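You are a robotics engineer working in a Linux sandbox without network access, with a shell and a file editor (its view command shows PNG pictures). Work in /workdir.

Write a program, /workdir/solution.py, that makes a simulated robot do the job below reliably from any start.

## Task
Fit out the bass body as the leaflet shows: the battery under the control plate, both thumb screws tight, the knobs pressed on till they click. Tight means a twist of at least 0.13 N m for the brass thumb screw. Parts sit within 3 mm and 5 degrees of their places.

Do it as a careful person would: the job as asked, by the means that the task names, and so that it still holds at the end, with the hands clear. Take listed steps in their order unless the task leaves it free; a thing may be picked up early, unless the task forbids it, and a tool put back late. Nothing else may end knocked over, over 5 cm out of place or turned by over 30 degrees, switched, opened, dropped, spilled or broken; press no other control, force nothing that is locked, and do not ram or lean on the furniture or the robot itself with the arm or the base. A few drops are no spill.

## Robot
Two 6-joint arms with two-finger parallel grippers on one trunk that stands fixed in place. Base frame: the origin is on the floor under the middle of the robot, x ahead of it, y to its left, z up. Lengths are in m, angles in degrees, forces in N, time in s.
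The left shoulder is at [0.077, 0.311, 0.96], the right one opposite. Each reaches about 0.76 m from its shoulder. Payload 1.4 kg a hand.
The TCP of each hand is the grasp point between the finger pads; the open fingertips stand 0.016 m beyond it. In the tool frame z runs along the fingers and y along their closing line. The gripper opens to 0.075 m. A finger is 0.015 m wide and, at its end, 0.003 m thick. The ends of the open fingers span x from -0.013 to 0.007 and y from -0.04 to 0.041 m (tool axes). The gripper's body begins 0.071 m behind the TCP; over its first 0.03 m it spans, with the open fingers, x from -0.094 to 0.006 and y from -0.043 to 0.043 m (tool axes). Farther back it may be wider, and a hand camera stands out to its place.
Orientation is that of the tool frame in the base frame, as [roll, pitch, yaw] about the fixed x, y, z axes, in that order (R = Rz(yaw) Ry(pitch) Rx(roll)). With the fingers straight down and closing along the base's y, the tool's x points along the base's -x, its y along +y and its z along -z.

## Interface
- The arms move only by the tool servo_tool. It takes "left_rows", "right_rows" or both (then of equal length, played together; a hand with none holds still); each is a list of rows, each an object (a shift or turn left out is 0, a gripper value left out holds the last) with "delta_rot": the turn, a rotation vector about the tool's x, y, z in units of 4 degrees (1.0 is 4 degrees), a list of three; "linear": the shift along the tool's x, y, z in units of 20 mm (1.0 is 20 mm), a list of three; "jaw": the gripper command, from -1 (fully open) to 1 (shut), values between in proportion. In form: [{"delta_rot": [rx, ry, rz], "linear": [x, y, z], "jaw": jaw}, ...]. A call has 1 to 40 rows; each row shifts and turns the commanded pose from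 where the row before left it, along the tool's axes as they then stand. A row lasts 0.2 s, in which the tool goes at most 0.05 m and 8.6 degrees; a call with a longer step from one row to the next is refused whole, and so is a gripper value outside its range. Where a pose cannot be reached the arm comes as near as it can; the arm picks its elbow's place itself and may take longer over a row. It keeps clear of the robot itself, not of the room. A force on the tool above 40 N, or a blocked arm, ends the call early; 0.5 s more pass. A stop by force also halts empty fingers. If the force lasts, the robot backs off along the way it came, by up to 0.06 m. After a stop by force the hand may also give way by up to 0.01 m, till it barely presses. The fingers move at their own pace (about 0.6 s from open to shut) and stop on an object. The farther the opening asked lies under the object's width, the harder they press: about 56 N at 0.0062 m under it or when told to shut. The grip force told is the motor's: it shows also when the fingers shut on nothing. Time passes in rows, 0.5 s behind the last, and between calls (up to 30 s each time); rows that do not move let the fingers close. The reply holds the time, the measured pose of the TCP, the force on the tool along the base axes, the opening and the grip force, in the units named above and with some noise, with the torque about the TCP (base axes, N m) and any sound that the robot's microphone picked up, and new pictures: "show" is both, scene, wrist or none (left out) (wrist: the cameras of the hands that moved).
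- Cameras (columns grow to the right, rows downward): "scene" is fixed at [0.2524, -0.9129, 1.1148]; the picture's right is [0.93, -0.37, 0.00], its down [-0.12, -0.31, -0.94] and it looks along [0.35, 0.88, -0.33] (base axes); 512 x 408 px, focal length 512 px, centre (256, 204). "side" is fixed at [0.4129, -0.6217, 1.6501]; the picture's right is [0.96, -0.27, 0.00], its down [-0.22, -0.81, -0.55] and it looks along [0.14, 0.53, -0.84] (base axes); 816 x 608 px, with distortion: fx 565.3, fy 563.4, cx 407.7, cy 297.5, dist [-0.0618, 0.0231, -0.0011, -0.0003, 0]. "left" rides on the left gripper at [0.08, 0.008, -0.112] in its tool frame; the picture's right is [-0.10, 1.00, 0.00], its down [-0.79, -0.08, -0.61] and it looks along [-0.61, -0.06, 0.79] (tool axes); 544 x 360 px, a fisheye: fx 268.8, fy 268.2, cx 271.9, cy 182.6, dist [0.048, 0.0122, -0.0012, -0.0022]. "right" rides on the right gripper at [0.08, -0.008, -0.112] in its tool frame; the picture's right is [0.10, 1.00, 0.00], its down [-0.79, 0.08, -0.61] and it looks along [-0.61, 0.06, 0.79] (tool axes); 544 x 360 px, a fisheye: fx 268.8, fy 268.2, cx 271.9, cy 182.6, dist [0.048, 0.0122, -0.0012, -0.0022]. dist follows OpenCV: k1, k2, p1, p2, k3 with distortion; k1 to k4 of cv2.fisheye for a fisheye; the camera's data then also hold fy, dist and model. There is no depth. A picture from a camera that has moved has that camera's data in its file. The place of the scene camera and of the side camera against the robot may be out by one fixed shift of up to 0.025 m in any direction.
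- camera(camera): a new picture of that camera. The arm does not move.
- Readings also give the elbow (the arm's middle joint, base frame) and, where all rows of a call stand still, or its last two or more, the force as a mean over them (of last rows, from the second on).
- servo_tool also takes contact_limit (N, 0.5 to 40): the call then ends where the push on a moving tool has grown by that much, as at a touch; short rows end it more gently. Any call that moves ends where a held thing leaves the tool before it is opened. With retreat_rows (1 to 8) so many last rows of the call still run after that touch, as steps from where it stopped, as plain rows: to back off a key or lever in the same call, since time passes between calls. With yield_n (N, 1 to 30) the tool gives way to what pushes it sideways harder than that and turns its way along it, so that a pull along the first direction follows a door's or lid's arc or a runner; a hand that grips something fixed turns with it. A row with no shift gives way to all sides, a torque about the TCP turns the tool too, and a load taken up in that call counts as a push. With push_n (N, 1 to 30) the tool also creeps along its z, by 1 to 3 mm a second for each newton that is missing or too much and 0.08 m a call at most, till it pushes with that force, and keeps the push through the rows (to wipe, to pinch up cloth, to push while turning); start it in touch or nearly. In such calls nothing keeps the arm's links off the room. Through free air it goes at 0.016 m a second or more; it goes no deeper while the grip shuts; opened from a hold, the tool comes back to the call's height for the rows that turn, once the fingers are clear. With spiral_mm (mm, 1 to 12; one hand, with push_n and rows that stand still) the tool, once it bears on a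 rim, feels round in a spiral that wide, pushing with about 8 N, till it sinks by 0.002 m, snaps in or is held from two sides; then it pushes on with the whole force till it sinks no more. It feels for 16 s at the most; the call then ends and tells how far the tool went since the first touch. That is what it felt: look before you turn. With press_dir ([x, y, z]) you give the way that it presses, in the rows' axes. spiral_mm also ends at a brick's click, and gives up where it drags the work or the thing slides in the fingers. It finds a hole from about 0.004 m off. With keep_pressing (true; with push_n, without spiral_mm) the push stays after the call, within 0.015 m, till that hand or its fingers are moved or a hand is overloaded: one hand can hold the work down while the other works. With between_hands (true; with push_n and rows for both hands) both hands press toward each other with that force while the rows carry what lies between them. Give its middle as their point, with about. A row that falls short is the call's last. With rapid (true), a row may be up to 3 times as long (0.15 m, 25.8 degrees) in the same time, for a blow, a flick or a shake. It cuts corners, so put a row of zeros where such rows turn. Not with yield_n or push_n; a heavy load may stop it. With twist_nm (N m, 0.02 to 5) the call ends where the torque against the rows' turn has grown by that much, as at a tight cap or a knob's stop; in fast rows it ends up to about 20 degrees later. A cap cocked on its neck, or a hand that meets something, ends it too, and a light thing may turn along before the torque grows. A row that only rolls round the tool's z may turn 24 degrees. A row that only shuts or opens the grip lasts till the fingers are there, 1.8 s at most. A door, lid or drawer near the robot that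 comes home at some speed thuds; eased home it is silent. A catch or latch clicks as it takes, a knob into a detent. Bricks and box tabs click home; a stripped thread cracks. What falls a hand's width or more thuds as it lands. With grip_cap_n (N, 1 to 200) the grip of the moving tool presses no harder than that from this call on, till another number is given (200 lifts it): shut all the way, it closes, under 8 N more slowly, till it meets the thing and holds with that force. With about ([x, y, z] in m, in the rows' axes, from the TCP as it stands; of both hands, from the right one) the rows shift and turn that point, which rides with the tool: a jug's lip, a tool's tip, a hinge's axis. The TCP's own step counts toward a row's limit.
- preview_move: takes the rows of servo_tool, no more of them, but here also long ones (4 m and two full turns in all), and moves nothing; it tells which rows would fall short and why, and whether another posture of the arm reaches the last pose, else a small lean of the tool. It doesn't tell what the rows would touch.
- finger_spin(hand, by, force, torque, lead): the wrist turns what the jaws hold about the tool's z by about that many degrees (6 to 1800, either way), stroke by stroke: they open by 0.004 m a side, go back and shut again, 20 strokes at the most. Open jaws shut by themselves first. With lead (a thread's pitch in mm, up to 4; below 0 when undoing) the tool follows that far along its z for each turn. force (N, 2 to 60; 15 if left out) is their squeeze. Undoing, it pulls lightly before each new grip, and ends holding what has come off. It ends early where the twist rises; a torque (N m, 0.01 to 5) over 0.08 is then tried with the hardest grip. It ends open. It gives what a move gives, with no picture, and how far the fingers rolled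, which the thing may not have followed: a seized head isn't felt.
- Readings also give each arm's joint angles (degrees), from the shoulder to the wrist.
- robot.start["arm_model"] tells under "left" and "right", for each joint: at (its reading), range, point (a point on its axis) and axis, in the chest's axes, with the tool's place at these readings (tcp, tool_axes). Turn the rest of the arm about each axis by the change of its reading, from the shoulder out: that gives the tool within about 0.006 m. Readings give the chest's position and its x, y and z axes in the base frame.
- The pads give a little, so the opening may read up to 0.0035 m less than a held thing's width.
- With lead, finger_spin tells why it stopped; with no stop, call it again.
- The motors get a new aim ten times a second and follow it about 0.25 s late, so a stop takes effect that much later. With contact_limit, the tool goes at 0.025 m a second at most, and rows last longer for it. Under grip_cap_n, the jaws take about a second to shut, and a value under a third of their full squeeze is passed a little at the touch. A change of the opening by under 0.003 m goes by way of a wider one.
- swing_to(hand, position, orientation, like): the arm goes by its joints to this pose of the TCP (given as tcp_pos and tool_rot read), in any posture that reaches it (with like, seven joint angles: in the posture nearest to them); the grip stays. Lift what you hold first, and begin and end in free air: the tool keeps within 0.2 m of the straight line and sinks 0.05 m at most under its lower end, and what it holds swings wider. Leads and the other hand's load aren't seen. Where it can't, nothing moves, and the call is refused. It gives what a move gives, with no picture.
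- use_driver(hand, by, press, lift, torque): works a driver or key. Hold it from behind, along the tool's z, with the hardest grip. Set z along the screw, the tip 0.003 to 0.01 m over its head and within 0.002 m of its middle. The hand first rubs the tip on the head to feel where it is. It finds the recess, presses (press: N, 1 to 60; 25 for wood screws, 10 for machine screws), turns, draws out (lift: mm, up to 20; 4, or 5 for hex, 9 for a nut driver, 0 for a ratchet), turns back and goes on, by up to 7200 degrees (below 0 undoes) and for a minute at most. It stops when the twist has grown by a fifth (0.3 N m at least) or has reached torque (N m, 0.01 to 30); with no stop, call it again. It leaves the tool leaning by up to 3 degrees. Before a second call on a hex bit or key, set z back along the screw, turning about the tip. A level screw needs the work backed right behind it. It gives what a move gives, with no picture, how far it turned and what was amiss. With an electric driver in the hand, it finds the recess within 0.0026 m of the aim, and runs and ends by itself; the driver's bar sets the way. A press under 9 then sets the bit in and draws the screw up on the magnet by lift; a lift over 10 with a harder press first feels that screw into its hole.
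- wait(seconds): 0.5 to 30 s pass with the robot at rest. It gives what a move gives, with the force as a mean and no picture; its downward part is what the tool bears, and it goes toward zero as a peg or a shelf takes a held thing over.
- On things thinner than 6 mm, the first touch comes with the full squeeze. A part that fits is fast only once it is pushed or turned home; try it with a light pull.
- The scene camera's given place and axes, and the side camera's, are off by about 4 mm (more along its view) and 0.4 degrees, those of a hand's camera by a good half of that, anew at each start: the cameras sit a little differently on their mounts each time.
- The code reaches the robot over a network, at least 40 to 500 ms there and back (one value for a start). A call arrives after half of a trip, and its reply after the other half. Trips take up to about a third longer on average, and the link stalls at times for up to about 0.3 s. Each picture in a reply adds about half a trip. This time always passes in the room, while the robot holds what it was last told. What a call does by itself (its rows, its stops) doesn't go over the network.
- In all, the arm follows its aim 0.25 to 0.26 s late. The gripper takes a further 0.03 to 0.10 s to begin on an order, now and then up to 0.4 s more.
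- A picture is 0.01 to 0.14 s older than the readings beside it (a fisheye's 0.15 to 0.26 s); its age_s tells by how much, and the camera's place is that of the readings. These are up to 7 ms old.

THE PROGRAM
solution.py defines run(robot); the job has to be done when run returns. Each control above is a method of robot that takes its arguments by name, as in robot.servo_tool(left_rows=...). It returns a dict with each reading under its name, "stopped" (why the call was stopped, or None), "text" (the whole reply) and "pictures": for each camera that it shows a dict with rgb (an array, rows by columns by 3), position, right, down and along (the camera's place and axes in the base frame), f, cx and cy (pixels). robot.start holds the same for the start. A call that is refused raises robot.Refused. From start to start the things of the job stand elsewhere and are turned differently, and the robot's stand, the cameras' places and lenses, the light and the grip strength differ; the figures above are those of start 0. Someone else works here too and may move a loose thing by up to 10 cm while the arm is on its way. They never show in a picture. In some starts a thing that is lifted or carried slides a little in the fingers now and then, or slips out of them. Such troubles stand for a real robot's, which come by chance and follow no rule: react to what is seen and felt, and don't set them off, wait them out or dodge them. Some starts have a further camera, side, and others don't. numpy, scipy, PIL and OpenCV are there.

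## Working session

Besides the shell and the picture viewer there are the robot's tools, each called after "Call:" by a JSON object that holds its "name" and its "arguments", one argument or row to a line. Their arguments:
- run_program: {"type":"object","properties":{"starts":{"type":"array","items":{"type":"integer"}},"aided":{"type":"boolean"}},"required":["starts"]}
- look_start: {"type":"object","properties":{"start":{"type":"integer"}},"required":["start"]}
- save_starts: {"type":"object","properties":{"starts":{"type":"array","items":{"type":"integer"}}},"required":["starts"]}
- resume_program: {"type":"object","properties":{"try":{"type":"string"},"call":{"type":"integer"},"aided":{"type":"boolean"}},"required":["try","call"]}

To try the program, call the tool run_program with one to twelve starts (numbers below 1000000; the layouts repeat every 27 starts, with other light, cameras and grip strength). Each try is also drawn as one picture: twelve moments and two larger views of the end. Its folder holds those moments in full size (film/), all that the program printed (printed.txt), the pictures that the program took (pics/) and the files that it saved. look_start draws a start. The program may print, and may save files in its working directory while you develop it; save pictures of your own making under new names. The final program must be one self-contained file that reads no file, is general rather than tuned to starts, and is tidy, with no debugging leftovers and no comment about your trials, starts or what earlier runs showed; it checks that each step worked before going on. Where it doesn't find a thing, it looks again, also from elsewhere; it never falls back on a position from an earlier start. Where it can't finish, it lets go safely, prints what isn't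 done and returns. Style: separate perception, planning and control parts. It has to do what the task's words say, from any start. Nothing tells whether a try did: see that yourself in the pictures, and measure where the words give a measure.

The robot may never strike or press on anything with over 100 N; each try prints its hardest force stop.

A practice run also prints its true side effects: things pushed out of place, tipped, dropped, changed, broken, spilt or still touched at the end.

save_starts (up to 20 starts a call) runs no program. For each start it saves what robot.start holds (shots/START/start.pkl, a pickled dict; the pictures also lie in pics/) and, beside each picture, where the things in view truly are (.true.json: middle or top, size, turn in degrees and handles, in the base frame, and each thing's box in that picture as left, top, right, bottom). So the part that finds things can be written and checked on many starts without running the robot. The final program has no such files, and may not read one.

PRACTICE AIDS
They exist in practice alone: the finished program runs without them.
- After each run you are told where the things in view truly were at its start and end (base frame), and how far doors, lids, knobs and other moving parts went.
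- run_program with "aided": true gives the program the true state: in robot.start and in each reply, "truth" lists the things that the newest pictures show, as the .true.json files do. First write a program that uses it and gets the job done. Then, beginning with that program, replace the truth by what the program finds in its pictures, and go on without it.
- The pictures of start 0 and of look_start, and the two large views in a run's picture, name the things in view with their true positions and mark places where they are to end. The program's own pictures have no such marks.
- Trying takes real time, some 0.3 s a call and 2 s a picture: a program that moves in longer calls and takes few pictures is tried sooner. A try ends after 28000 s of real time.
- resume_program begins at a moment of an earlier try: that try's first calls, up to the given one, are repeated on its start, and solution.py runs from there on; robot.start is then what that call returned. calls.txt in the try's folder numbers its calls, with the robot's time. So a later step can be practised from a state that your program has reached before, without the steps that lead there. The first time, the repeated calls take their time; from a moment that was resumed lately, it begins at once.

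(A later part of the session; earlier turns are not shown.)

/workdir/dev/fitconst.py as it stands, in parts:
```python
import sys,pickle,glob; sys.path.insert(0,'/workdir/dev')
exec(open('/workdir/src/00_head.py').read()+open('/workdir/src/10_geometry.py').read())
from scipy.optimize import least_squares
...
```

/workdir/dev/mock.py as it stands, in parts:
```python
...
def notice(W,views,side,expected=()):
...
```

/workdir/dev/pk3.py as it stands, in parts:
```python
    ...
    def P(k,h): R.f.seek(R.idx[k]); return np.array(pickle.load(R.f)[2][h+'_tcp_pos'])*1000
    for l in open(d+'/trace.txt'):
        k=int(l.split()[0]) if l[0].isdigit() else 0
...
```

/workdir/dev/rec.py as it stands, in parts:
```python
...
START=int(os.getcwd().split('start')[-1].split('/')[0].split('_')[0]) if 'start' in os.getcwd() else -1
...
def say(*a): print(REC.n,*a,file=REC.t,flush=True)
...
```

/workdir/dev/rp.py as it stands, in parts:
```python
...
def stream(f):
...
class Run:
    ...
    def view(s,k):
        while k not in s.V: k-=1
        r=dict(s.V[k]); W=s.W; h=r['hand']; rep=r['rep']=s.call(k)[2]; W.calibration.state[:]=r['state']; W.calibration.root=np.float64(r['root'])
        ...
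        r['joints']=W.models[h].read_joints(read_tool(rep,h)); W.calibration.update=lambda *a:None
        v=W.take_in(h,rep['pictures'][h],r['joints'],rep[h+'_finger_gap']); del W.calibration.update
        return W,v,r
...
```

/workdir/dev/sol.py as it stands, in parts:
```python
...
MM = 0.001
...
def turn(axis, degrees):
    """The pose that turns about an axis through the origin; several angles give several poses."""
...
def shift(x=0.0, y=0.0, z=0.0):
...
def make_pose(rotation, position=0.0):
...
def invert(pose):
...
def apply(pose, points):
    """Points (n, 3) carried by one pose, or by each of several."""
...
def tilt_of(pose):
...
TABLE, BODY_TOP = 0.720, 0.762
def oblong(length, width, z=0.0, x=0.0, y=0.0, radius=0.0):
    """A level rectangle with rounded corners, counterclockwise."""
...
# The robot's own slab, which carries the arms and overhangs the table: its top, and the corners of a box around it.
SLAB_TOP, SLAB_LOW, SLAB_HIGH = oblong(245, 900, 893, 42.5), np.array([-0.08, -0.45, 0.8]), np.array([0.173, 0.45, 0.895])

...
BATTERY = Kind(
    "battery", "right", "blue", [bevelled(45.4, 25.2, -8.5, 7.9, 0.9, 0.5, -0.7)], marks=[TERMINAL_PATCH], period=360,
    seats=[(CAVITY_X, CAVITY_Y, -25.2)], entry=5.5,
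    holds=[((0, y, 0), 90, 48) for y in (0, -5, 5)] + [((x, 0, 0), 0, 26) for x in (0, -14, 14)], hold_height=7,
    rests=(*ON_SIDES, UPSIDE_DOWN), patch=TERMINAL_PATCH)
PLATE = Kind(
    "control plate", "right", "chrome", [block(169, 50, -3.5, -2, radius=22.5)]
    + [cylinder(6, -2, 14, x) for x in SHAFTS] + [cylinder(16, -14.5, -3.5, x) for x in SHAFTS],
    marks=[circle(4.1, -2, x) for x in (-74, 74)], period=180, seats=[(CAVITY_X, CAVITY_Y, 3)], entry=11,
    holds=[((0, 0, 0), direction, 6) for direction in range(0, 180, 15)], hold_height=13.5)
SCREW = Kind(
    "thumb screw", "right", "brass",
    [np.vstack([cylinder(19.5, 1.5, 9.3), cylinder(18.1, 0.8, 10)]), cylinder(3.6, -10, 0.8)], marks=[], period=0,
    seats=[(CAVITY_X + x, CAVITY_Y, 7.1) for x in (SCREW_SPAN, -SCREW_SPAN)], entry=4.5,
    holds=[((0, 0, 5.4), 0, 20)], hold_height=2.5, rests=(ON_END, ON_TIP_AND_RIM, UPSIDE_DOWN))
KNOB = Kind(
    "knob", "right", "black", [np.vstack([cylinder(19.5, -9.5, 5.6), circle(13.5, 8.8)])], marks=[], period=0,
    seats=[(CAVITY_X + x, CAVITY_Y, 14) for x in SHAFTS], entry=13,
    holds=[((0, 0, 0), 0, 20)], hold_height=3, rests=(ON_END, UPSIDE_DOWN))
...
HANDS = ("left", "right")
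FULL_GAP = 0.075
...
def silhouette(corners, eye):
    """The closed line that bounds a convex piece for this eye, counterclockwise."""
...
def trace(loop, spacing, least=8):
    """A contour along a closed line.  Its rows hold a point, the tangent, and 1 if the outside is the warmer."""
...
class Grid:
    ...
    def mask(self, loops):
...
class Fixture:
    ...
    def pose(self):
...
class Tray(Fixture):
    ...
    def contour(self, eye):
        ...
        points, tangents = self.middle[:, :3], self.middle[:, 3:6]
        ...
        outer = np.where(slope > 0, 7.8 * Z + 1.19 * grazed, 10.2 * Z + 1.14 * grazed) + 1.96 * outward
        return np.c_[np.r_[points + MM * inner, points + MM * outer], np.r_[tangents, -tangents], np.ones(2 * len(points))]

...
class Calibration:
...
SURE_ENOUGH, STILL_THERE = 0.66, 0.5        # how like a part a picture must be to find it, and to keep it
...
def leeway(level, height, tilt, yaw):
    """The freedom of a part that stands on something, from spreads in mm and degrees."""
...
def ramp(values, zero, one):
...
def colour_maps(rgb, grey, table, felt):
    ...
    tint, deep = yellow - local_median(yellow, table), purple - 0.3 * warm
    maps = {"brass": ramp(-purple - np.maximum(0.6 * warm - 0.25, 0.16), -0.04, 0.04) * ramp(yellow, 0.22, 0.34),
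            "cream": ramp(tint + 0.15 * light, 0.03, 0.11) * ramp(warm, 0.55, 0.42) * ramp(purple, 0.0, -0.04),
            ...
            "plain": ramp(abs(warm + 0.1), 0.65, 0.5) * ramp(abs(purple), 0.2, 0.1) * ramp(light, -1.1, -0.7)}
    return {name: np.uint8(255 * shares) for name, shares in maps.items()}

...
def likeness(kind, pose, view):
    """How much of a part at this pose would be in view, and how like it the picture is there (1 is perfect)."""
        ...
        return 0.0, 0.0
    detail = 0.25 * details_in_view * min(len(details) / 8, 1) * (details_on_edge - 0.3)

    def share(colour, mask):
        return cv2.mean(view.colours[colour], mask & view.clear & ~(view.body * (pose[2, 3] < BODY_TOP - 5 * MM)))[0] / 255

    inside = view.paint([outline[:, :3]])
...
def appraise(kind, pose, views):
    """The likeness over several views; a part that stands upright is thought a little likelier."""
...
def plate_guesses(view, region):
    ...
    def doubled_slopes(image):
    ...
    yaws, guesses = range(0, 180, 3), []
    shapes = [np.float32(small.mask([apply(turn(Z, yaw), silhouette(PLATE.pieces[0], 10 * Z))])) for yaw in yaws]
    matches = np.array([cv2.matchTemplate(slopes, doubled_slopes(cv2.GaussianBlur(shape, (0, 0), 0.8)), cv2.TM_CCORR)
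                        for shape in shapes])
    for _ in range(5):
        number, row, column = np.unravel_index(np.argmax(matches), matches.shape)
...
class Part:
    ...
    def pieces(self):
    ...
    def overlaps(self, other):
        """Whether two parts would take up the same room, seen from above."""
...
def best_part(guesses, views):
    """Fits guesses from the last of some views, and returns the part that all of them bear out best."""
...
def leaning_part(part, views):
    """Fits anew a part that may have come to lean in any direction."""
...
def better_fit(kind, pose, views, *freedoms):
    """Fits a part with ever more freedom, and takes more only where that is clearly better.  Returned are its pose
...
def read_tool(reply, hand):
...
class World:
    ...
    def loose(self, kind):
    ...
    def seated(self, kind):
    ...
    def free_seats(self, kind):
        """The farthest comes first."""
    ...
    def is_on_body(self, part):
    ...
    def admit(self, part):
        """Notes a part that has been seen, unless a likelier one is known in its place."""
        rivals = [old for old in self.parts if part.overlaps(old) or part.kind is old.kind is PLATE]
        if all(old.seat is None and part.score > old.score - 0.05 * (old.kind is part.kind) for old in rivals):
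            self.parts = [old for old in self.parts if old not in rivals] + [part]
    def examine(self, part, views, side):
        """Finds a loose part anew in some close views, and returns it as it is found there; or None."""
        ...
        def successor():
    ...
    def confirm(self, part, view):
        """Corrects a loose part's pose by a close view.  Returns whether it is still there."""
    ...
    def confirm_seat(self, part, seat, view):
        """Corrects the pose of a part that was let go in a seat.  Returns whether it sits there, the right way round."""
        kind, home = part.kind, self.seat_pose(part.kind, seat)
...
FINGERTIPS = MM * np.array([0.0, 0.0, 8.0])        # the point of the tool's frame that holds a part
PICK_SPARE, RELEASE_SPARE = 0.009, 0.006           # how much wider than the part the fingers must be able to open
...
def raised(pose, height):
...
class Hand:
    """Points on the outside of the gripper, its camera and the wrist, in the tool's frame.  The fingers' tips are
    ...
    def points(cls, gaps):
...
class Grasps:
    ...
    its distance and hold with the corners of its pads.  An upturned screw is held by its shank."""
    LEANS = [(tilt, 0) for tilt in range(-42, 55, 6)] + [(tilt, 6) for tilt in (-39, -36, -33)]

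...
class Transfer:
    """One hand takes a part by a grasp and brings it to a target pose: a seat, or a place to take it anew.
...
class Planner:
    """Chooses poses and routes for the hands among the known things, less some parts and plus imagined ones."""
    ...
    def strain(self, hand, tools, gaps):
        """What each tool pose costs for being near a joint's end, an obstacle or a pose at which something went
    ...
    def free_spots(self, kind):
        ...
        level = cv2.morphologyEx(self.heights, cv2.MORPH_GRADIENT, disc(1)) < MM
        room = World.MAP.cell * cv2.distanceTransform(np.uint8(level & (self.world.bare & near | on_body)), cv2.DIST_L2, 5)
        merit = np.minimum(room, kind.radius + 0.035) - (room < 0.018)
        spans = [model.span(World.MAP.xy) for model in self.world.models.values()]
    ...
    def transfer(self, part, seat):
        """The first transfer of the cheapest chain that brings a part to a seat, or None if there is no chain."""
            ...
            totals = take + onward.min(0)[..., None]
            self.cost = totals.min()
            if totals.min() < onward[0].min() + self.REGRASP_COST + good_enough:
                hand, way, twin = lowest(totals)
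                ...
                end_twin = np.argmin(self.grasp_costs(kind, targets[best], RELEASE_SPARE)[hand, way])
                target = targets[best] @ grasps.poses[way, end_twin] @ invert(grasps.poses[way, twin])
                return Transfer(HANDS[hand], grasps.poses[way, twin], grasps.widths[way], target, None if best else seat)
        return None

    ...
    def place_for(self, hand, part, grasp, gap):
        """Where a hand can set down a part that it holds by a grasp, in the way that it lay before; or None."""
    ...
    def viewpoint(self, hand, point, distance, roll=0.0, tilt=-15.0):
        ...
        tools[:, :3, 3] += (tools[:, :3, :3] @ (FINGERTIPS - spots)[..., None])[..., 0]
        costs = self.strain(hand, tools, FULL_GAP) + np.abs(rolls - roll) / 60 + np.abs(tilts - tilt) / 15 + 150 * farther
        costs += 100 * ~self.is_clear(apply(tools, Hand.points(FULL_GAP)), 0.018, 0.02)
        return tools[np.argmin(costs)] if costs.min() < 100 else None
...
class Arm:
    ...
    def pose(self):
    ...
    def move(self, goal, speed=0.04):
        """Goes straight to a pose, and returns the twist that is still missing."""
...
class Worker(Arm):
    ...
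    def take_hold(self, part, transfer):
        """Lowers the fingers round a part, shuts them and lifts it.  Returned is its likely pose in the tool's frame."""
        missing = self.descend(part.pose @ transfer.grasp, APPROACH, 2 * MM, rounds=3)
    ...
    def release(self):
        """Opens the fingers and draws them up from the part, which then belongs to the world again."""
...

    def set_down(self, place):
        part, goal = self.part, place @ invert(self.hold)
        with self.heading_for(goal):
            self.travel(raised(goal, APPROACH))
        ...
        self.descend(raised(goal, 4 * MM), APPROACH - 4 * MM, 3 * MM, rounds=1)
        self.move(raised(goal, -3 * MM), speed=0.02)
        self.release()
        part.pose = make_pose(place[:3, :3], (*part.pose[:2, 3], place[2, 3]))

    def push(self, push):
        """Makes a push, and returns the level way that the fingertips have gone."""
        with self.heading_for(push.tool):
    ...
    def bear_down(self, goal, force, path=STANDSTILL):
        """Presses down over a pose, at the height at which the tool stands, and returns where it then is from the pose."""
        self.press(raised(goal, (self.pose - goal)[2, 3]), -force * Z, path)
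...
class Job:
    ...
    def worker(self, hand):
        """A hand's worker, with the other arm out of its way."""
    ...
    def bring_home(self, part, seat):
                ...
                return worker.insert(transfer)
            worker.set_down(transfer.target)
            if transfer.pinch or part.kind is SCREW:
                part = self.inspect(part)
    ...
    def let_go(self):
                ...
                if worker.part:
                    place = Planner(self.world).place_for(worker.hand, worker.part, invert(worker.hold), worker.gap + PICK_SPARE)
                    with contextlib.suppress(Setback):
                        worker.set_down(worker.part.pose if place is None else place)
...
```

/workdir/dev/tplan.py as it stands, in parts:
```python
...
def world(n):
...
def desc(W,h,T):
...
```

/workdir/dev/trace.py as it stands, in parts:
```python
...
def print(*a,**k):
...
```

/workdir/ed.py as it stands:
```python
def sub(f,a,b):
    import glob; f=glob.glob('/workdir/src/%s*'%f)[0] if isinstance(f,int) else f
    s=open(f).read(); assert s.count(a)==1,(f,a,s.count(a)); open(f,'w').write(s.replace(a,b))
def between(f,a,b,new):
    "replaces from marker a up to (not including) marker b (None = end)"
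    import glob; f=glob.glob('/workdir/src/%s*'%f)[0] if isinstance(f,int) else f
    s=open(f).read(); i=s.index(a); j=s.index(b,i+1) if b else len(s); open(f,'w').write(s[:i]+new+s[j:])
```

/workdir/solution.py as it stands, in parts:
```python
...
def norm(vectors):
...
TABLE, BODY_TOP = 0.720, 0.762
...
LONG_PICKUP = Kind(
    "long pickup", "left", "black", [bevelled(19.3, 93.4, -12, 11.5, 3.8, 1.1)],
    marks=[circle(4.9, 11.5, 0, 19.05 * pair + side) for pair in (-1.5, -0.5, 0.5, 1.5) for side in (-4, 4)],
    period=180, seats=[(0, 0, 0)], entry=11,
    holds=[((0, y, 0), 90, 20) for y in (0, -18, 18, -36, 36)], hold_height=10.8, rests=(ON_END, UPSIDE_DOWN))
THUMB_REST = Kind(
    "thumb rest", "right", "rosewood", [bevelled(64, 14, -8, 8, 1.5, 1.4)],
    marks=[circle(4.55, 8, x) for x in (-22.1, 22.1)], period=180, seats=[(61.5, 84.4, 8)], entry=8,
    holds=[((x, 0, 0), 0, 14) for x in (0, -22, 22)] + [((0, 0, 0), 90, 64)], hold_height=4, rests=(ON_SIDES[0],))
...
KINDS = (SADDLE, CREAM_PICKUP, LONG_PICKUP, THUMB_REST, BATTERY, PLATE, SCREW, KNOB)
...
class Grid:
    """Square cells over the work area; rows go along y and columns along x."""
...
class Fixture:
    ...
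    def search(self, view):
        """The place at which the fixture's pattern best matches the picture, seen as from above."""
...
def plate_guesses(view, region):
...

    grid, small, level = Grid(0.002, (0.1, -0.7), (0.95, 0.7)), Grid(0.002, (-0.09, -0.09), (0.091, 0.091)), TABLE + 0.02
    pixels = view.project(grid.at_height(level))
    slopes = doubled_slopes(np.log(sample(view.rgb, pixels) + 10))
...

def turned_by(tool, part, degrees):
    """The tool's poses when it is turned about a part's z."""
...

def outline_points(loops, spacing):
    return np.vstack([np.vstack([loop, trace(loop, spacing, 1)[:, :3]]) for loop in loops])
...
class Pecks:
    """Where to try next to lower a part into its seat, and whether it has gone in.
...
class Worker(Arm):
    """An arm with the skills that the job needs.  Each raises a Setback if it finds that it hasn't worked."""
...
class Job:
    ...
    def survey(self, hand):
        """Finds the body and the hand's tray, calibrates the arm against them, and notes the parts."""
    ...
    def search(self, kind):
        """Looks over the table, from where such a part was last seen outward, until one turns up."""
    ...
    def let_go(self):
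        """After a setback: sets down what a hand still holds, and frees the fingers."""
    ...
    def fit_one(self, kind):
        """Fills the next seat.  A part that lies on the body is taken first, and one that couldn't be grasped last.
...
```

```bash
cd /workdir/dev; grep -l "meet the robot" ../runs/*/trace.txt | tr '\n' ' '; cat > n.py <<'E'
from rp import *
import glob
HI=np.array([.165,.45,.893])
cube=MM*np.array([(x,y,z) for x,z in ((99.5,-114.4),(77.4,-131.5),(116.6,-136.5),(94.5,-153.6),(108,-125.5),(88.5,-123)) for y in (-14,0,14)])
def clr(T,h,gap):
    pts=apply(T,Hand.points(gap)); d=np.maximum(SLAB_LOW-pts,pts-HI).max(-1); i=d.argmin()
    c=apply(T,cube+(0,.0097*(1 if h=='left' else -1),0)); dc=np.maximum(SLAB_LOW-c,c-HI).max(-1)
    return d[i]*1000,np.round(Hand.POINTS[i]*1000),np.round(pts[i]*1000),round(dc.min()*1000,1)
fs=[f for f in sorted(glob.glob('../runs/0[12]*/trace.txt')) if 'meet the robot' in open(f).read()]+['../runs/021_start47/trace.txt','../runs/021_start48/trace.txt','../runs/019_start30/trace.txt','../runs/019_start29/trace.txt']
for f in fs:
    ev=[];ok=[]
    for k,(p,(name,kw,rep)) in enumerate(stream(f.replace('trace.txt','log.pk'))):
        for h in HANDS:
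            if h+'_rows' not in kw: continue
            c=clr(read_tool(rep,h),h,rep[h+'_finger_gap'])
            (ev if 'meet the robot' in rep['text'] else ok).append((round(c[0],1),k,h[0],*map(str,c[1:])))
    print(f.split('/')[2],'OK',*min(ok))
    for e in ev[:3]: print('    EV',*e)
E
python n.py
```

```text
../runs/012_start17/trace.txt ../runs/012_start21/trace.txt ../runs/015_start3/trace.txt ../runs/017_start4/trace.txt ../runs/018_start1/trace.txt ../runs/018_start46/trace.txt ../runs/019_start42/trace.txt 012_start17 OK -14.9 22 l [  -8.  -36. -250.] [147. 301. 878.] 61.5
    EV -14.4 24 l [  -8.  -36. -250.] [146. 300. 879.] 60.6
    EV -14.1 26 l [  -8.  -36. -250.] [145. 300. 879.] 59.8
    EV -12.9 64 l [  -8.  -36. -250.] [152. 345. 872.] 32.4
012_start21 OK -19.0 173 r [-92.  22. -49.] [146. -16. 861.] 148.0
    EV -18.0 158 r [-92.  22. -49.] [147. -16. 864.] 148.7
    EV -18.6 160 r [-92.  22. -49.] [146. -16. 862.] 148.1
    EV -19.0 162 r [-92.  22. -49.] [146. -16. 862.] 147.7
015_start3 OK 6.4 821 r [ 100.  -24. -114.] [127. -50. 899.] 6.9
    EV 40.0 346 l [  8. -22. -51.] [205. 207. 933.] 97.3
017_start4 OK 5.7 252 r [ 106.   24. -137.] [171. 150. 797.] 6.1
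    EV 14.4 762 r [ -98.   48. -105.] [179.  96. 846.] 59.4
    EV 13.9 769 r [-98.  48. -68.] [179.  15. 890.] 60.7
018_start1 OK 14.0 106 r [-90.  22. -49.] [179.  87. 906.] 104.9
    EV 39.1 6 r [ 5.  2. 16.] [ 35.  -9. 932.] 164.1
    EV 39.4 8 r [ 5.  2. 16.] [ 34. -13. 932.] 164.7
    EV 27.0 10 r [-7. -2. 16.] [ 163. -335.  920.] 176.3
018_start46 OK 32.3 28 r [ 8.  2. 13.] [197. -31. 849.] 105.1
    EV 40.4 6 r [ 5.  2. 16.] [ 35. -10. 933.] 165.6
    EV 40.0 8 r [ 5.  2. 16.] [ 34. -11. 933.] 165.4
    EV 28.4 10 r [-7. -2. 16.] [ 161. -337.  921.] 177.9
019_start42 OK 23.6 672 r [ 117.   24. -137.] [ 189. -380.  870.] 38.6
    EV -2.6 674 r [  88.  -24. -137.] [ 162. -288.  810.] -15.9
021_start47 OK 1.3 876 r [ 100.   24. -114.] [162. -54. 894.] 11.9
021_start48 OK -3.2 923 r [ 100.  -24. -114.] [154. -68. 890.] -2.8
019_start30 OK -2.3 633 r [ 100.   13. -114.] [ 161. -109.  891.] 3.7
019_start29 OK -5.0 469 r [ 100.  -24. -114.] [ 133. -115.  888.] -4.5
```

```bash
cd /workdir; python - <<'E'
from ed import *
sub(50,"for tilt in (-39, -36, -33)]","for tilt in (-39, -37, -35)]")
E
python build.py -; cd dev; cat > n.py <<'E'
from rp import *
from tplan import desc
import time
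R=Run('021',47); W,v,r=R.view(1016); W.mishaps=[]
p=W.loose(KNOB)[0]
for x,y in ((180,-206),(176,-206),(174,-206),(172,-206)):
    p.pose=shift(x*MM,y*MM,.7295); P=Planner(W,p); t0=time.time(); tr=P.transfer(p,W.free_seats(KNOB)[0])
    print(x,y,tr and (round(P.cost,1),desc(W,tr.hand,p.pose@tr.grasp),np.round(apply(tr.grasp,FINGERTIPS)*1000,1),desc(W,tr.hand,tr.target@tr.grasp),tr.seat),round(time.time()-t0,1))
R=Run('021',61); vs=[R.view(k)[1] for k in (704,706)]; W=R.W; p=W.loose(SCREW)[0]
f=W.examine(p,vs,None); print(f.score,f.pose[:3,3]*1000,tilt_of(f.pose),np.degrees(np.arctan2(f.pose[1,2],f.pose[0,2])))
P=Planner(W,f); tr=P.transfer(f,W.free_seats(SCREW)[0]); print(P.cost,desc(W,tr.hand,f.pose@tr.grasp),(f.pose@tr.grasp)[2,1],tr.seat)
E
python n.py; cat /workdir/build.py; ls /workdir/runs/021_start47
```

```text
180 -206 (np.float64(11.1), 'r0.16 t-37 j6:15 m44', array([6., 0., 7.]), 'r0.37 t-36 j6:97 m20', 2) 1.4
176 -206 (np.float64(11.9), 'r0.16 t-37 j6:15 m44', array([6., 0., 7.]), 'r0.37 t-36 j6:97 m20', 2) 1.5
174 -206 None 0.5
172 -206 None 0.5
"""python build.py [dev suffix files...] -> solution.py ; always writes dev/sol.py"""
import glob,sys
s=''.join(open(f).read() for f in sorted(glob.glob('/workdir/src/*.py')))
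open('/workdir/dev/sol.py','w').write(s)
if sys.argv[1:]!=['-']:
    open('/workdir/solution.py','w').write(s+''.join('\n\n'+open(f).read() for f in sys.argv[1:]))
calls.txt
film
film.png
idx.pk
log.pk
pics
printed.txt
solution.py
trace.txt
views.pkTraceback (most recent call last):
  File "/workdir/dev/n.py", line 10, in <module>
    f=W.examine(p,vs,None); print(f.score,f.pose[:3,3]*1000,tilt_of(f.pose),np.degrees(np.arctan2(f.pose[1,2],f.pose[0,2])))
                                  ^^^^^^^
AttributeError: 'NoneType' object has no attribute 'score'
```

```bash
cd /workdir/dev; cat > n.py <<'E'
from rp import *
from tplan import desc
R=Run('021',61); vs=[R.view(k)[1] for k in (704,706)]; W=R.W; p=W.loose(SCREW)[0]
f=leaning_part(p,vs); print(f.score,f.pose[:3,3]*1000,tilt_of(f.pose),[likeness(SCREW,f.pose,v) for v in vs], best_part([(SCREW,p.pose)],vs).score)
W.examine(p,vs,None)
f=leaning_part(p,vs); print(f.score,f.pose[:3,3]*1000,tilt_of(f.pose),[likeness(SCREW,f.pose,v) for v in vs], best_part([(SCREW,p.pose)],vs).score)
print([(o.kind.name,o.seat) for o in W.parts if f.overlaps(o)])
E
python n.py
```

```text
0.7402022323012352 [ 535.23 -127.48  769.96] 29.167629194402316 [(np.float64(1.0), np.float32(0.8451425)), (np.float64(1.0), np.float64(0.7152619808912277))] 0.7013218309730291
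0.7402022323012352 [ 535.23 -127.48  769.96] 29.167629194402316 [(np.float64(1.0), np.float32(0.8451425)), (np.float64(1.0), np.float64(0.7152619808912277))] 0.7013218309730291
[('control plate', 0)]
```

```bash
cd /workdir; python - <<'E'
from ed import *
sub(45,'''        rivals = [old for old in self.parts if part.overlaps(old) or part.kind is old.kind is PLATE]
''','''        underneath = self.seated(BATTERY) + self.seated(PLATE)
        rivals = [old for old in self.parts
                  if old not in underneath and (part.overlaps(old) or part.kind is old.kind is PLATE)]
''')
E
python build.py -; cd dev; cat > n.py <<'E'
from rp import *
from tplan import desc
R=Run('021',61); vs=[R.view(k)[1] for k in (704,706)]; W=R.W; p=W.loose(SCREW)[0]
f=W.examine(p,vs,None); print(f.score,f.pose[:3,3]*1000,tilt_of(f.pose),np.degrees(np.arctan2(f.pose[1,2],f.pose[0,2])),[(o.kind.name,o.pose[:3,3]*1000) for o in W.parts if o.seat is None])
P=Planner(W,f); tr=P.transfer(f,W.free_seats(SCREW)[0]); print(P.cost,desc(W,tr.hand,f.pose@tr.grasp),(f.pose@tr.grasp)[2,1],tr.seat)
E
python n.py
```

```text
0.5885384507702771 [ 536.35 -125.65  770.02] 9.574179481533347 54.552753581229155 [('knob', array([ 742.12, -328.76,  729.42])), ('knob', array([ 447.57, -294.65,  734.72])), ('knob', array([ 590.24, -361.5 ,  734.57])), ('thumb screw', array([ 536.35, -125.65,  770.02]))]
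0.4 r0.51 t20 j6:21 m27 -0.13710453802300623 0
```

```bash
cd /workdir; python - <<'E'
from ed import *
between(45,'''        if views and kind is not PLATE:''','''    def confirm(self''','''        found = successor()
        if kind is PLATE or not views:
            return found
        if found:
            found.pose, _ = better_fit(kind, found.pose, views, leeway(1, 0.5, 0.5, 2), leeway(2, 3, 9, 3))
        if not found or self.is_on_body(found):
            leaning = leaning_part(found or part, views)
            if leaning.score > (appraise(kind, found.pose, views) + 0.02 if found else SURE_ENOUGH):
                self.admit(leaning)
        return successor()

''')
E
python build.py -; cd dev; python n.py; cd ..; python - <<'E'
import glob,re,numpy as np,collections
D=collections.defaultdict(list)
for f in glob.glob('runs/021*/trace.txt'):
    k=None
    for l in open(f):
        if ' PICK ' in l: k=l.split()[2]
        if 'PECK' in l and 'True' in l:
            x=[float(a) for a in re.findall(r'-?\d+\.?\d*',l)[1:]]
            D[k].append(round(float(np.hypot(x[0]+x[3],x[1]+x[4])),1))
for k in D: print(k,sorted(D[k]))
E
```

```text
0.7436898028850555 [ 535.24 -126.72  768.52] 24.383139184806442 23.471605829325803 [('knob', array([ 742.12, -328.76,  729.42])), ('knob', array([ 447.57, -294.65,  734.72])), ('knob', array([ 590.24, -361.5 ,  734.57])), ('thumb screw', array([ 535.24, -126.72,  768.52]))]
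0.6100423317016579 r0.51 t11 j6:0 m18 -0.020058541075524967 0
saddle [0.1, 0.1, 0.2, 0.2, 0.3, 0.3, 0.3, 0.3, 0.3, 0.3, 0.3, 0.4, 0.4, 0.4, 0.5, 0.5, 0.5, 0.5, 0.5, 0.6, 0.6, 0.7, 0.7, 0.7, 0.8, 0.8, 0.8, 0.8, 0.9, 0.9, 1.0, 1.0, 1.0, 1.0, 1.0, 1.1, 1.2, 1.2, 1.3, 1.3, 1.3, 1.5, 1.6, 1.7, 1.8, 2.0, 2.7, 2.8]
cream [0.2, 0.2, 0.3, 0.4, 0.5, 0.6, 0.6, 0.6, 0.6, 0.7, 0.7, 0.8, 0.8, 0.9, 0.9, 0.9, 1.0, 1.1, 1.4, 1.5, 1.9, 2.1, 2.6]
long [0.3, 0.7, 0.7, 0.8, 0.9, 1.0, 1.3, 1.4, 1.4, 1.9, 2.5]
rest [0.4, 0.8, 0.9, 1.2, 1.3, 1.6, 1.8, 2.4, 3.4, 3.4, 4.2]
battery [0.5, 0.5, 0.5, 0.6, 0.7, 0.9, 0.9, 0.9, 1.1, 1.2, 1.6, 3.0]
plate [0.6, 0.9, 1.0, 1.4, 1.4, 1.6, 2.1, 2.4, 2.5, 2.7, 3.1, 4.0]
screw [0.4, 0.6, 0.7, 0.7, 0.8, 0.9, 1.0, 1.0, 1.0, 1.1, 1.1, 1.1, 1.2, 1.2, 1.6, 2.1, 2.1, 2.2, 2.4, 2.8, 2.9, 3.2, 3.9]
knob [0.4, 0.5, 0.6, 0.7, 1.0, 1.0, 1.0, 1.0, 1.3, 1.6, 1.6, 1.8, 1.9, 2.1, 2.1, 2.2, 2.2, 2.4, 2.4, 2.4, 2.6, 2.6, 2.6, 2.7, 2.8, 2.8, 3.0, 3.1, 3.1, 3.1, 3.2, 3.5, 3.7, 4.7]
```

```bash
cd /workdir; cat src/00_head.py src/10_geometry.py src/30_vision.py; awk 'length>120 {print FILENAME":"FNR": "length}' src/*.py | tr '\n' ' '
```

```text
"""Fits out the bass body: saddles, pickups, thumb rest, battery, control plate, thumb screws, knobs.

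The file has these parts: geometry, the shapes of the things, the arm's model, perception, planning,
control, and the job itself.  Lengths are in metres and angles in degrees, except in twists, which
turn in radians.  A pose is a 4 x 4 matrix.  The arms' readings are too coarse for the
work, so the hand cameras calibrate them against the body and the two trays; "world" is the base frame
after that correction.
"""
import contextlib
import itertools
from dataclasses import dataclass, field

import cv2
import numpy as np
from scipy.spatial import ConvexHull
from scipy.spatial.transform import Rotation


# ======================================================================================================
# Geometry
# ======================================================================================================

MM = 0.001
X, Y, Z = np.eye(3)


def rotation_of(vectors):
    """The matrices of rotation vectors."""
    return Rotation.from_rotvec(np.reshape(vectors, (-1, 3))).as_matrix().reshape(np.shape(vectors) + (3,))


def turn(axis, degrees):
    """The pose that turns about an axis through the origin; several angles give several poses."""
    return make_pose(rotation_of(np.radians(degrees)[..., None] * axis))


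def shift(x=0.0, y=0.0, z=0.0):
    return make_pose(np.eye(3), (x, y, z))


def make_pose(rotation, position=0.0):
    pose = np.zeros(np.shape(rotation)[:-2] + (4, 4))
    pose[..., :3, :3], pose[..., :3, 3], pose[..., 3, 3] = rotation, position, 1.0
    return pose


def level_pose(x, y, z, yaw):
    return shift(x, y, z) @ turn(Z, yaw)


def invert(pose):
    back = np.swapaxes(pose[..., :3, :3], -1, -2)
    return make_pose(back, -(back @ pose[..., :3, 3:])[..., 0])


def apply(pose, points):
    """Points (n, 3) carried by one pose, or by each of several."""
    moved = np.asarray(points, float) @ np.swapaxes(pose[..., :3, :3], -1, -2)
    return moved + (pose[:3, 3] if pose.ndim == 2 else pose[..., None, :3, 3])


def nudge(pose, twist):
    """The pose shifted by twist[:3] and turned about its own origin by twist[3:], in the outer axes."""
    return make_pose(rotation_of(twist[..., 3:]) @ pose[:3, :3], pose[:3, 3] + twist[..., :3])


def twist_between(first, second):
    """The twist with which nudge takes the first pose to the second."""
    rotation = Rotation.from_matrix(second[:3, :3] @ first[:3, :3].T).as_rotvec()
    return np.r_[second[:3, 3] - first[:3, 3], rotation]


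def gap_between(first, second):
    """How far apart two poses are: (distance, degrees)."""
    twist = twist_between(first, second)
    return norm(twist[:3]), np.degrees(norm(twist[3:]))


def norm(vectors):
    return np.linalg.norm(vectors, axis=-1)


def dot(first, second):
    return np.sum(first * second, -1)


def unit(vectors):
    return vectors / (norm(vectors)[..., None] + 1e-12)


def yaw_of(pose):
    return np.degrees(np.arctan2(pose[1, 0], pose[0, 0]))


def tilt_of(pose):
    return np.degrees(np.arccos(np.clip(pose[..., 2, 2], -1.0, 1.0)))


def wrap(degrees, period=360.0):
    return (degrees + period / 2) % period - period / 2



# ======================================================================================================
# Perception: pictures and edges
# ======================================================================================================

class View:
    """A hand camera's picture, with the camera's pose.  Its masks: clear is where the robot hides nothing, and body
    is where the body hides what is lower than its top."""

    def __init__(self, picture, pose):
        self.rgb = np.asarray(picture["rgb"], np.float32)
        self.focal, self.centre = np.array([picture["f"], picture["fy"]]), np.array([picture["cx"], picture["cy"]])
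        self.lens = np.r_[np.asarray(picture["dist"])[::-1], 1.0]
        self.pose = pose
        self.clear = np.pad(np.ones(np.subtract(self.rgb.shape[:2], 4), np.uint8), 2)
        self.body = np.zeros_like(self.clear)

    @property
    def eye(self):
        return self.pose[:3, 3]

    def project(self, points):
        local = (points - self.eye) @ self.pose[:3, :3]
        angle = np.minimum(np.arctan2(norm(local[..., :2]), local[..., 2]), 1.5)
        return unit(local[..., :2]) * (angle * np.polyval(self.lens, angle ** 2))[..., None] * self.focal + self.centre

    def rays(self, pixels):
        flat, angles = (pixels - self.centre) / self.focal, np.linspace(0, 1.5, 300)
        angle = np.interp(norm(flat), angles * np.polyval(self.lens, angles ** 2), angles)[..., None]
        return np.concatenate([unit(flat) * np.sin(angle), np.cos(angle)], -1) @ self.pose[:3, :3].T

    def on_level(self, pixels, height):
        """Where the rays of these pixels come down to a height."""
        rays = self.rays(pixels)
        return self.eye + rays * (height - self.eye[2]) / np.minimum(rays[..., 2:], -0.01)

    def paint(self, loops, grow=0):
        """A mask of what lies inside these closed lines, grown by some pixels."""
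        mask = np.zeros_like(self.clear)
        for loop in loops:
            cv2.fillPoly(mask, [np.int32(self.project(subdivide(loop, 4)) * 8)], 1, shift=3)
        return cv2.dilate(mask, disc(grow))

    def edges(self, contour, reach, clear):
        """Looks across a contour.  For each of its points that is in the clear: the strength of the edge at
        every half pixel within reach, and how many pixels it goes across for a metre along each axis."""
        points, tangents = contour[:, :3], contour[:, 3:6]
        pixels = self.project(points)
        along = unit(self.project(points + 1e-4 * tangents) - pixels)
        across = along[:, ::-1] * (-1, 1)
        line = pixels[:, None] + across[:, None] * np.arange(-reach - 0.75, reach + 1, 0.5)[:, None]
        colour = np.mean([sample(self.rgb, line + side * along[:, None], cv2.INTER_CUBIC) for side in (-1, 0, 1)], 0)
        slope = colour[:, 3:] - colour[:, :-3]
        strength = np.where(contour[:, 6:] > 0, slope[..., 0] - slope[..., 2], norm(slope) * 0.7)
        strength /= colour.max((1, 2))[:, None] + 25
        in_clear = sample(clear, line, cv2.INTER_NEAREST)
        strength *= in_clear[:, 3:] & in_clear[:, :-3]
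        screened = sample(self.body, pixels[None], cv2.INTER_NEAREST)[0] & (points[:, 2] < BODY_TOP - 2 * MM)
        seen = in_clear[:, line.shape[1] // 2] > screened
        rates = dot(self.project(points[:, None] + 1e-5 * np.eye(3)) - pixels[:, None], across[:, None]) / 1e-5
        return seen, np.maximum(strength[seen], 0), rates[seen]


def sample(image, pixels, interpolation=cv2.INTER_LINEAR):
    return cv2.remap(image, np.float32(pixels), None, interpolation)


def disc(radius):
    return cv2.getStructuringElement(cv2.MORPH_ELLIPSE, (2 * radius + 1, 2 * radius + 1))


def subdivide(loop, parts):
    steps = (np.roll(loop, -1, 0) - loop)[:, None] * np.arange(parts)[:, None] / parts
    return (loop[:, None] + steps).reshape(-1, 3)


def silhouette(corners, eye):
    """The closed line that bounds a convex piece for this eye, counterclockwise."""
    ahead = unit(corners.mean(0) - eye)
    right = unit(np.cross(ahead, (0.31, 0.57, 0.1)))
    flat = (corners - eye) @ np.c_[right, np.cross(right, ahead)] / np.maximum((corners - eye) @ ahead, MM)[:, None]
    return corners[cv2.convexHull(np.float32(flat), returnPoints=False)[:, 0]]


def trace(loop, spacing, least=8):
    """A contour along a closed line.  Its rows hold a point, the tangent, and 1 if the outside is the warmer."""
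    sides = np.roll(loop, -1, 0) - loop
    ends = np.cumsum(norm(sides))
    count = max(least, int(ends[-1] / spacing))
    stations = (np.arange(count) + 0.5) * ends[-1] / count
    side = np.searchsorted(ends, stations)
    tangents = unit(sides[side])
    return np.c_[loop[side] + sides[side] + tangents * (stations - ends[side])[:, None], tangents, np.zeros(count)]


def carry_contour(pose, contour):
    return np.c_[apply(pose, contour[:, :3]), contour[:, 3:6] @ pose[:3, :3].T, contour[:, 6]]


def twist_rates(points, rates, origin):
    """How many pixels edge points go across for each component of a twist about the origin."""
    return np.c_[rates, np.cross(points - origin, rates)]


FAINT_EDGE, PLAIN_EDGE = 0.04, 0.12


def edge_peaks(strength):
    """For each half pixel of each profile: the exact offset of the peak there, and its weight (0 if none)."""
    left, middle, right = strength[:, :-2], strength[:, 1:-1], strength[:, 2:]
    is_peak = (middle > left) & (middle >= right) & (middle > FAINT_EDGE) & (left * right > 0)
    fraction = np.clip((left - right) / np.minimum(left - 2 * middle + right, -1e-9) / 2, -1, 1)
    return (np.arange(middle.shape[1]) - middle.shape[1] // 2 + fraction) / 2, is_peak * middle / (middle + PLAIN_EDGE)


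def best_guess(strength, rates, guesses=600, points=6):
    """Tries steps that each put a few points on edges, and returns the one that suits all points best."""
    random = np.random.default_rng(0)
    offsets, weights = edge_peaks(strength)
    odds = (weights ** 2 * np.exp(-offsets ** 2 / (4 * norm(rates)[:, None] ** 2 + 4))).ravel() + 1e-12
    chosen = random.choice(odds.size, (guesses, points), p=odds / odds.sum())
    rows = rates[chosen // offsets.shape[1]]
    columns = rows.transpose(0, 2, 1)
    steps = (columns @ np.linalg.solve(rows @ columns + 0.3 * np.eye(points), offsets.ravel()[chosen, None]))[..., 0]
    steps[0] = 0
    reward = np.pad(cv2.GaussianBlur(strength / (strength + PLAIN_EDGE), (5, 1), 0), ((0, 0), (1, 1)))
    cells = np.clip(np.int32(2 * steps @ rates.T + reward.shape[1] / 2), 0, reward.shape[1] - 1)
    return steps[np.argmax(reward[np.arange(len(rates)), cells].sum(1) - 0.15 * norm(steps) ** 2)]


def align(observe, unknowns):
    """Finds the unknowns, each of mean 0 and spread 1, that lay a model's contour on a picture's edges.

    observe(values, reach) gives the edge profiles and their rates for the unknowns.  Returned are the values,
    a square root of their covariance, and for each point in view whether it lies on an edge."""
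    values = np.zeros(unknowns)
    _, rates = observe(values, 2)
    if len(rates) < 8:
        return values, np.eye(unknowns), np.zeros(len(rates), bool)
    values = best_guess(*observe(values, int(np.clip(3.5 * np.percentile(norm(rates), 80), 4, 30))))
    for reach, scale in ((5, 1.6), (3, 1.0), (3, 0.7), (3, 0.7)):
        strength, rates = observe(values, reach)
        offsets, weights = edge_peaks(strength)
        step, rows = np.zeros(unknowns), np.arange(len(rates))
        for _ in range(4):
            misses = offsets - (rates @ step)[:, None]
            best = np.argmax(weights / (1 + (misses / (3 * scale)) ** 2), 1)
            trust = 2 * weights[rows, best] / (1 + (misses[rows, best] / scale) ** 2) ** 2
            information = rates.T @ (rates * trust[:, None]) + np.eye(unknowns)
            step = np.linalg.solve(information, rates.T @ (trust * offsets[rows, best]) - values)
        values = values + step
    on_edge = (weights[rows, best] > 0) & (np.abs(misses[rows, best]) < 0.8)
    return values, np.linalg.cholesky(np.linalg.inv(information)), on_edge
src/15_shapes.py:59: 122 src/35_calibration.py:99: 123 src/40_parts_seen.py:66: 126 src/40_parts_seen.py:67: 129 src/40_parts_seen.py:68: 121 src/40_parts_seen.py:96: 123 src/40_parts_seen.py:156: 121 src/45_world.py:200: 121 src/50_planning.py:189: 123 src/50_planning.py:226: 121 src/50_planning.py:330: 122 src/65_skills.py:57: 121 src/65_skills.py:169: 123 src/70_job.py:134: 129 
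```

```bash
cd /workdir; cat dev/fing.py | head -8; cat > e.py <<'E'
from ed import *
sub('/workdir/src/00_head.py',"from dataclasses import dataclass, field","from dataclasses import dataclass")
sub('/workdir/src/00_head.py','''turn in radians.  A pose is a 4 x 4 matrix.  The arms' readings are too coarse for the
work, so the hand cameras calibrate them against the body and the two trays; "world" is the base frame
after that correction.''','''turn in radians.  A pose is a 4 x 4 matrix.  The arms' readings are too coarse for the work, so the hand
cameras calibrate them against the body and the two trays; "world" is the base frame after that correction.''')
between(10,"def yaw_of","def tilt_of","")
between(10,"\n\ndef wrap",None,"")
sub(15,"SLAB_TOP, SLAB_LOW, SLAB_HIGH = oblong(245, 900, 893, 42.5), np.array([-0.08, -0.45, 0.8]), np.array([0.173, 0.45, 0.895])",
"SLAB_TOP = oblong(245, 900, 893, 42.5)\nSLAB_LOW, SLAB_HIGH = np.array([(-0.08, -0.45, 0.8), (0.173, 0.45, 0.895)])")
sub(35,"        return np.c_[np.r_[points + MM * inner, points + MM * outer], np.r_[tangents, -tangents], np.ones(2 * len(points))]",
"        edges = np.r_[points + MM * inner, points + MM * outer]\n        return np.c_[edges, np.r_[tangents, -tangents], np.ones(len(edges))]")
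between(40,'''    maps = {"brass"''','''    return {name: np.uint8''','''    deep -= np.median(deep[felt > 0]) if felt.sum() > 500 else 0.05
    dark = light - 1.2 * felt * np.clip(warm + 0.3, -0.1, 0.25)
    tests = {"brass": [(-purple - np.maximum(0.6 * warm - 0.25, 0.16), -0.04, 0.04), (yellow, 0.22, 0.34)],
             "cream": [(tint + 0.15 * light, 0.03, 0.11), (warm, 0.55, 0.42), (purple, 0.0, -0.04)],
             "rosewood": [(purple + 0.25 * warm, 0.05, 0.13), (abs(warm - 0.48), 0.43, 0.28), (light, 0.1, -0.25)],
             "blue": [(deep, 0.09, 0.2), (warm, -0.15, -0.35)],
             "black": [(dark, -0.45, -0.9), (abs(warm), 0.55, 0.4), (yellow, 0.25, 0.15)],
             "plain": [(abs(warm + 0.1), 0.65, 0.5), (abs(purple), 0.2, 0.1), (light, -1.1, -0.7)]}
''')
sub(40,"    return {name: np.uint8(255 * shares) for name, shares in maps.items()}","    return {name: np.uint8(255 * np.prod([ramp(*test) for test in tests[name]], 0)) for name in tests}")
sub(40,'''    def share(colour, mask):
        return cv2.mean(view.colours[colour], mask & view.clear & ~(view.body * (pose[2, 3] < BODY_TOP - 5 * MM)))[0] / 255
''','''    def share(colour, mask):
        return cv2.mean(view.colours[colour], mask & visible)[0] / 255
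''')
sub(40,'''(details_on_edge - 0.3)
''','''(details_on_edge - 0.3)
    visible = view.clear & ~(view.body * (pose[2, 3] < BODY_TOP - 5 * MM))
''')
sub(40,'''    shapes = [np.float32(small.mask([apply(turn(Z, yaw), silhouette(PLATE.pieces[0], 10 * Z))])) for yaw in yaws]
    matches = np.array([cv2.matchTemplate(slopes, doubled_slopes(cv2.GaussianBlur(shape, (0, 0), 0.8)), cv2.TM_CCORR)
                        for shape in shapes])
''','''    masks = [small.mask([apply(turn(Z, yaw), silhouette(PLATE.pieces[0], 10 * Z))]) for yaw in yaws]
    shapes = [doubled_slopes(cv2.GaussianBlur(np.float32(mask), (0, 0), 0.8)) for mask in masks]
    matches = np.array([cv2.matchTemplate(slopes, shape, cv2.TM_CCORR) for shape in shapes])
''')
sub(45,'"""Corrects the pose of a part that was let go in a seat.  Returns whether it sits there, the right way round."""','"""Corrects the pose of a part let go in a seat.  Returns whether it sits there, the right way round."""')
sub(50,'''        room = World.MAP.cell * cv2.distanceTransform(np.uint8(level & (self.world.bare & near | on_body)), cv2.DIST_L2, 5)
''','''        free = level & (self.world.bare & near | on_body)
        room = World.MAP.cell * cv2.distanceTransform(np.uint8(free), cv2.DIST_L2, 5)
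''')
sub(50,"            self.cost = totals.min()\n","")
sub(50,'''                target = targets[best] @ grasps.poses[way, end_twin] @ invert(grasps.poses[way, twin])
                return Transfer(HANDS[hand], grasps.poses[way, twin], grasps.widths[way], target, None if best else seat)
''','''                grasp = grasps.poses[way, twin]
                target = targets[best] @ grasps.poses[way, end_twin] @ invert(grasp)
                return Transfer(HANDS[hand], grasp, grasps.widths[way], target, None if best else seat)
''')
sub(50,'''        costs = self.strain(hand, tools, FULL_GAP) + np.abs(rolls - roll) / 60 + np.abs(tilts - tilt) / 15 + 150 * farther
        costs += 100 *''','''        costs = self.strain(hand, tools, FULL_GAP) + np.abs(rolls - roll) / 60 + np.abs(tilts - tilt) / 15
        costs += 150 * farther + 100 *''')
sub(65,'''"""Lowers the fingers round a part, shuts them and lifts it.  Returned is its likely pose in the tool's frame."""''','''"""Lowers the fingers round a part, shuts them and lifts it.  Returns its likely pose in the tool's frame."""''')
sub(65,'''"""Presses down over a pose, at the height at which the tool stands, and returns where it then is from the pose."""''','''"""Presses down over a pose, at the height where the tool stands.  Returns where it then is from the pose."""''')
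sub(70,'''                    place = Planner(self.world).place_for(worker.hand, worker.part, invert(worker.hold), worker.gap + PICK_SPARE)
''','''                    grasp, gap = invert(worker.hold), worker.gap + PICK_SPARE
                    place = Planner(self.world).place_for(worker.hand, worker.part, grasp, gap)
''')
# set_down tells whether it went as planned
sub(65,'''    def set_down(self, place):
''','''    def set_down(self, place):
        """Sets the held part down, and returns whether it came as far down as the place is."""
''')
sub(65,'''        self.move(raised(goal, -3 * MM), speed=0.02)
        self.release()
        part.pose = make_pose(place[:3, :3], (*part.pose[:2, 3], place[2, 3]))
''','''        self.move(raised(goal, -3 * MM), speed=0.02)
        self.release()
        x, y, z = part.pose[:3, 3]
        part.pose = make_pose(place[:3, :3], (x, y, place[2, 3]))
        return z < place[2, 3] + 5 * MM
''')
sub(70,'''            worker.set_down(transfer.target)
            if transfer.pinch or part.kind is SCREW:''','''            if not worker.set_down(transfer.target) or transfer.pinch or part.kind is SCREW:''')
E
python e.py; cat >> dev/rec.py <<'E'
def yaw_of(pose): return np.degrees(np.arctan2(pose[1, 0], pose[0, 0]))
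def wrap(degrees, period=360.0): return (degrees + period / 2) % period - period / 2
E
tail -2 dev/rec.py >> dev/fing.py; echo 'Planner.cost=0' >> dev/fing.py; python build.py -; awk 'length>120 {print FILENAME":"FNR": "length}' src/*.py; python - <<'E'
import ast,re,collections
s=open('/workdir/dev/sol.py').read(); t=ast.parse(s)
names=set()
for n in ast.walk(t):
    if isinstance(n,(ast.FunctionDef,ast.ClassDef)): names.add(n.name)
    if isinstance(n,ast.Name) and isinstance(n.ctx,ast.Store): names.add(n.id)
    if isinstance(n,ast.Attribute) and isinstance(n.ctx,ast.Store): names.add(n.attr)
    if isinstance(n,ast.arg): names.add(n.arg)
used={n.id for n in ast.walk(t) if isinstance(n,ast.Name) and isinstance(n.ctx,ast.Load)}|{n.attr for n in ast.walk(t) if isinstance(n,ast.Attribute) and isinstance(n.ctx,ast.Load)}
print('unused',names-used)
import builtins
print('undefined',{n.id for n in ast.walk(t) if isinstance(n,ast.Name)}-names-set(dir(builtins)))
E
python - <<'E'
import glob,re,numpy as np
Z=[]
for f in glob.glob('/workdir/runs/021*/trace.txt')+glob.glob('/workdir/runs/019*/trace.txt'):
    k=False
    for l in open(f):
        if ' PICK ' in l: k='seat None' in l
        if k and ' push ' in l: Z.append(float(re.findall(r'-?\d+\.?\d*',l)[3])-3); k=False
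print(np.round(sorted(Z),1))
E
```

```text
from sol import *; from cam0 import wr,up,grid; import pickle,glob
np.set_printoptions(suppress=True,precision=2,linewidth=200)
def rpose(r,h): return make_pose(Rotation.from_euler('xyz',r[h+'_tool_rot'],degrees=True).as_matrix(),r[h+'_tcp_pos'])
def cpose(p): return make_pose(Rotation.from_matrix(np.c_[p['right'],p['down'],p['along']]).as_matrix(),p['position'])
if __name__=='__main__':
  V=[]
  for f in sorted(glob.glob('../shots/*/start.pkl')):
    s=pickle.load(open(f,'rb'))
src/40_parts_seen.py:158: 121
unused {'_', '__post_init__', 'PLAY', 'GIVE', '__init__', 'turned_by'}
undefined {'cv2', 'Rotation', 'contextlib', 'setback', 'dataclass', 'reason', 'ConvexHull', 'itertools', 'np'}
[-2.8 -2.6 -2.5 -2.3 -2.2 -2.2 -2.  -1.9 -1.5 -1.3 -1.3 -1.2 -1.2 -0.9
 -0.9 -0.8 -0.7 -0.6 -0.6 -0.6 -0.6 -0.5 -0.5 -0.4 -0.4 -0.4 -0.3 -0.3
 -0.3 -0.3 -0.3 -0.2 -0.2 -0.2 -0.2  0.   0.   0.   0.1  0.1  0.1  0.1
  0.2  0.4  0.4  0.4  0.5  0.5  0.5  0.5  0.6  0.6  0.6  0.6  0.7  0.7
  0.7  0.7  0.8  0.8  0.8  0.9  1.   1.1  1.1  1.2  1.2  1.2  1.3  1.4
  1.8  2.3  2.4  2.7  4.7  5.   5.1  5.1  6.9  7.7  8.8 10.  10.7 11.5
 11.5 13.1 13.8]
```

```bash
cd /workdir; python - <<'E'
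from ed import *
between(50,"def turned_by","def outline_points","")
sub(40,'''    grid, small, level = Grid(0.002, (0.1, -0.7), (0.95, 0.7)), Grid(0.002, (-0.09, -0.09), (0.091, 0.091)), TABLE + 0.02
''','''    grid, small = Grid(0.002, (0.1, -0.7), (0.95, 0.7)), Grid(0.002, (-0.09, -0.09), (0.091, 0.091))
    level = TABLE + 0.02
''')
E
cat > dev/x4.py <<'E'
LIMIT=2100
L=START%27
SAB={11:'abc',24:'abc',12:'def',19:'def',25:'gh',26:'gh'}.get(L,'')
TODO={k for c,k in zip('abcdefgh',KINDS) if c in SAB}
_ins=Worker.insert; _off=Pecks.offsets; _wi=Pecks.went_in; FIRST=[L==7]
def xins(self,transfer):
    kind=self.part.kind
    if kind in TODO:
        TODO.remove(kind); say('SABOTAGE'); a=np.radians(START*47+KINDS.index(kind)*100)
        Pecks.offsets=lambda s:iter([np.array([np.cos(a),np.sin(a),0])*(10 if kind in (KNOB,PLATE) else 7)*MM]); Pecks.went_in=lambda s,o,m:True
    elif kind is SCREW and FIRST[0]:
        FIRST[0]=False; Pecks.offsets=lambda s:(o+np.array([2.4,2.4,0])*MM for o in _off(s)); Pecks.went_in=lambda s,o,m:_wi(s,o*.3,m)
    try: return _ins(self,transfer)
    finally: Pecks.offsets,Pecks.went_in=_off,_wi
Worker.insert=xins
Worker.tighten=lambda s,p:None
def one(j,kind,choose=None):
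    W=j.world
    for n in range(6):
        j.search(kind)
        if choose and n==0:
            keep=min(W.loose(kind),key=lambda p:norm(p.pose[:2,3]-choose)); W.parts=[p for p in W.parts if p.kind is not kind or p is keep]
        try:
            j.fit_one(kind); print(kind.name,'fitted'); return
        except Setback as s: print(kind.name,s); j.let_go()
def xrun(j):
    if 'a' not in SAB: j.survey('right')
    if 'a' in SAB or L in (8,20): j.survey('left')
    if L==8: one(j,LONG_PICKUP); one(j,THUMB_REST); return
    if L==7: one(j,PLATE); one(j,SCREW,(.40,-.415)); return
    if L==20: one(j,PLATE); one(j,KNOB,(.18,-.2)); return
    if 'g' in SAB: one(j,PLATE)
    for c,k in zip('abcdefgh',KINDS):
        if c in SAB: one(j,k)
Job.run=xrun
E
python build.py dev/rec.py dev/trace.py dev/x4.py; python -c "import ast;ast.parse(open('solution.py').read())"; cd dev; cat > n.py <<'E'
from rp import *
R=Run('021',116)
for k in (9,11,13,15):
    W,v,r=R.view(k); print(k,np.array(W.trays['right'].search(v)))
R=Run('021',61); W,v,r=R.view(13); W.parts=[]; W.notice([v],'right'); print([(p.kind.name,round(p.score,2)) for p in W.parts])
E
python n.py; timeout 400 python mock.py '[20]' 0 0 | tail -5
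```

```text
9 [ 0.53 -0.12  0.  ]
11 [ 0.55 -0.3   0.  ]
13 [ 0.54 -0.3   0.  ]
15 [ 0.54 -0.3   0.  ]
[('thumb rest', np.float64(0.96)), ('battery', np.float64(0.66)), ('knob', np.float64(0.78)), ('control plate', np.float64(0.72))]
20 pinch@ [0.21 0.38 0.73] All parts are fitted. | 586 calls 3276 rows 16s
```

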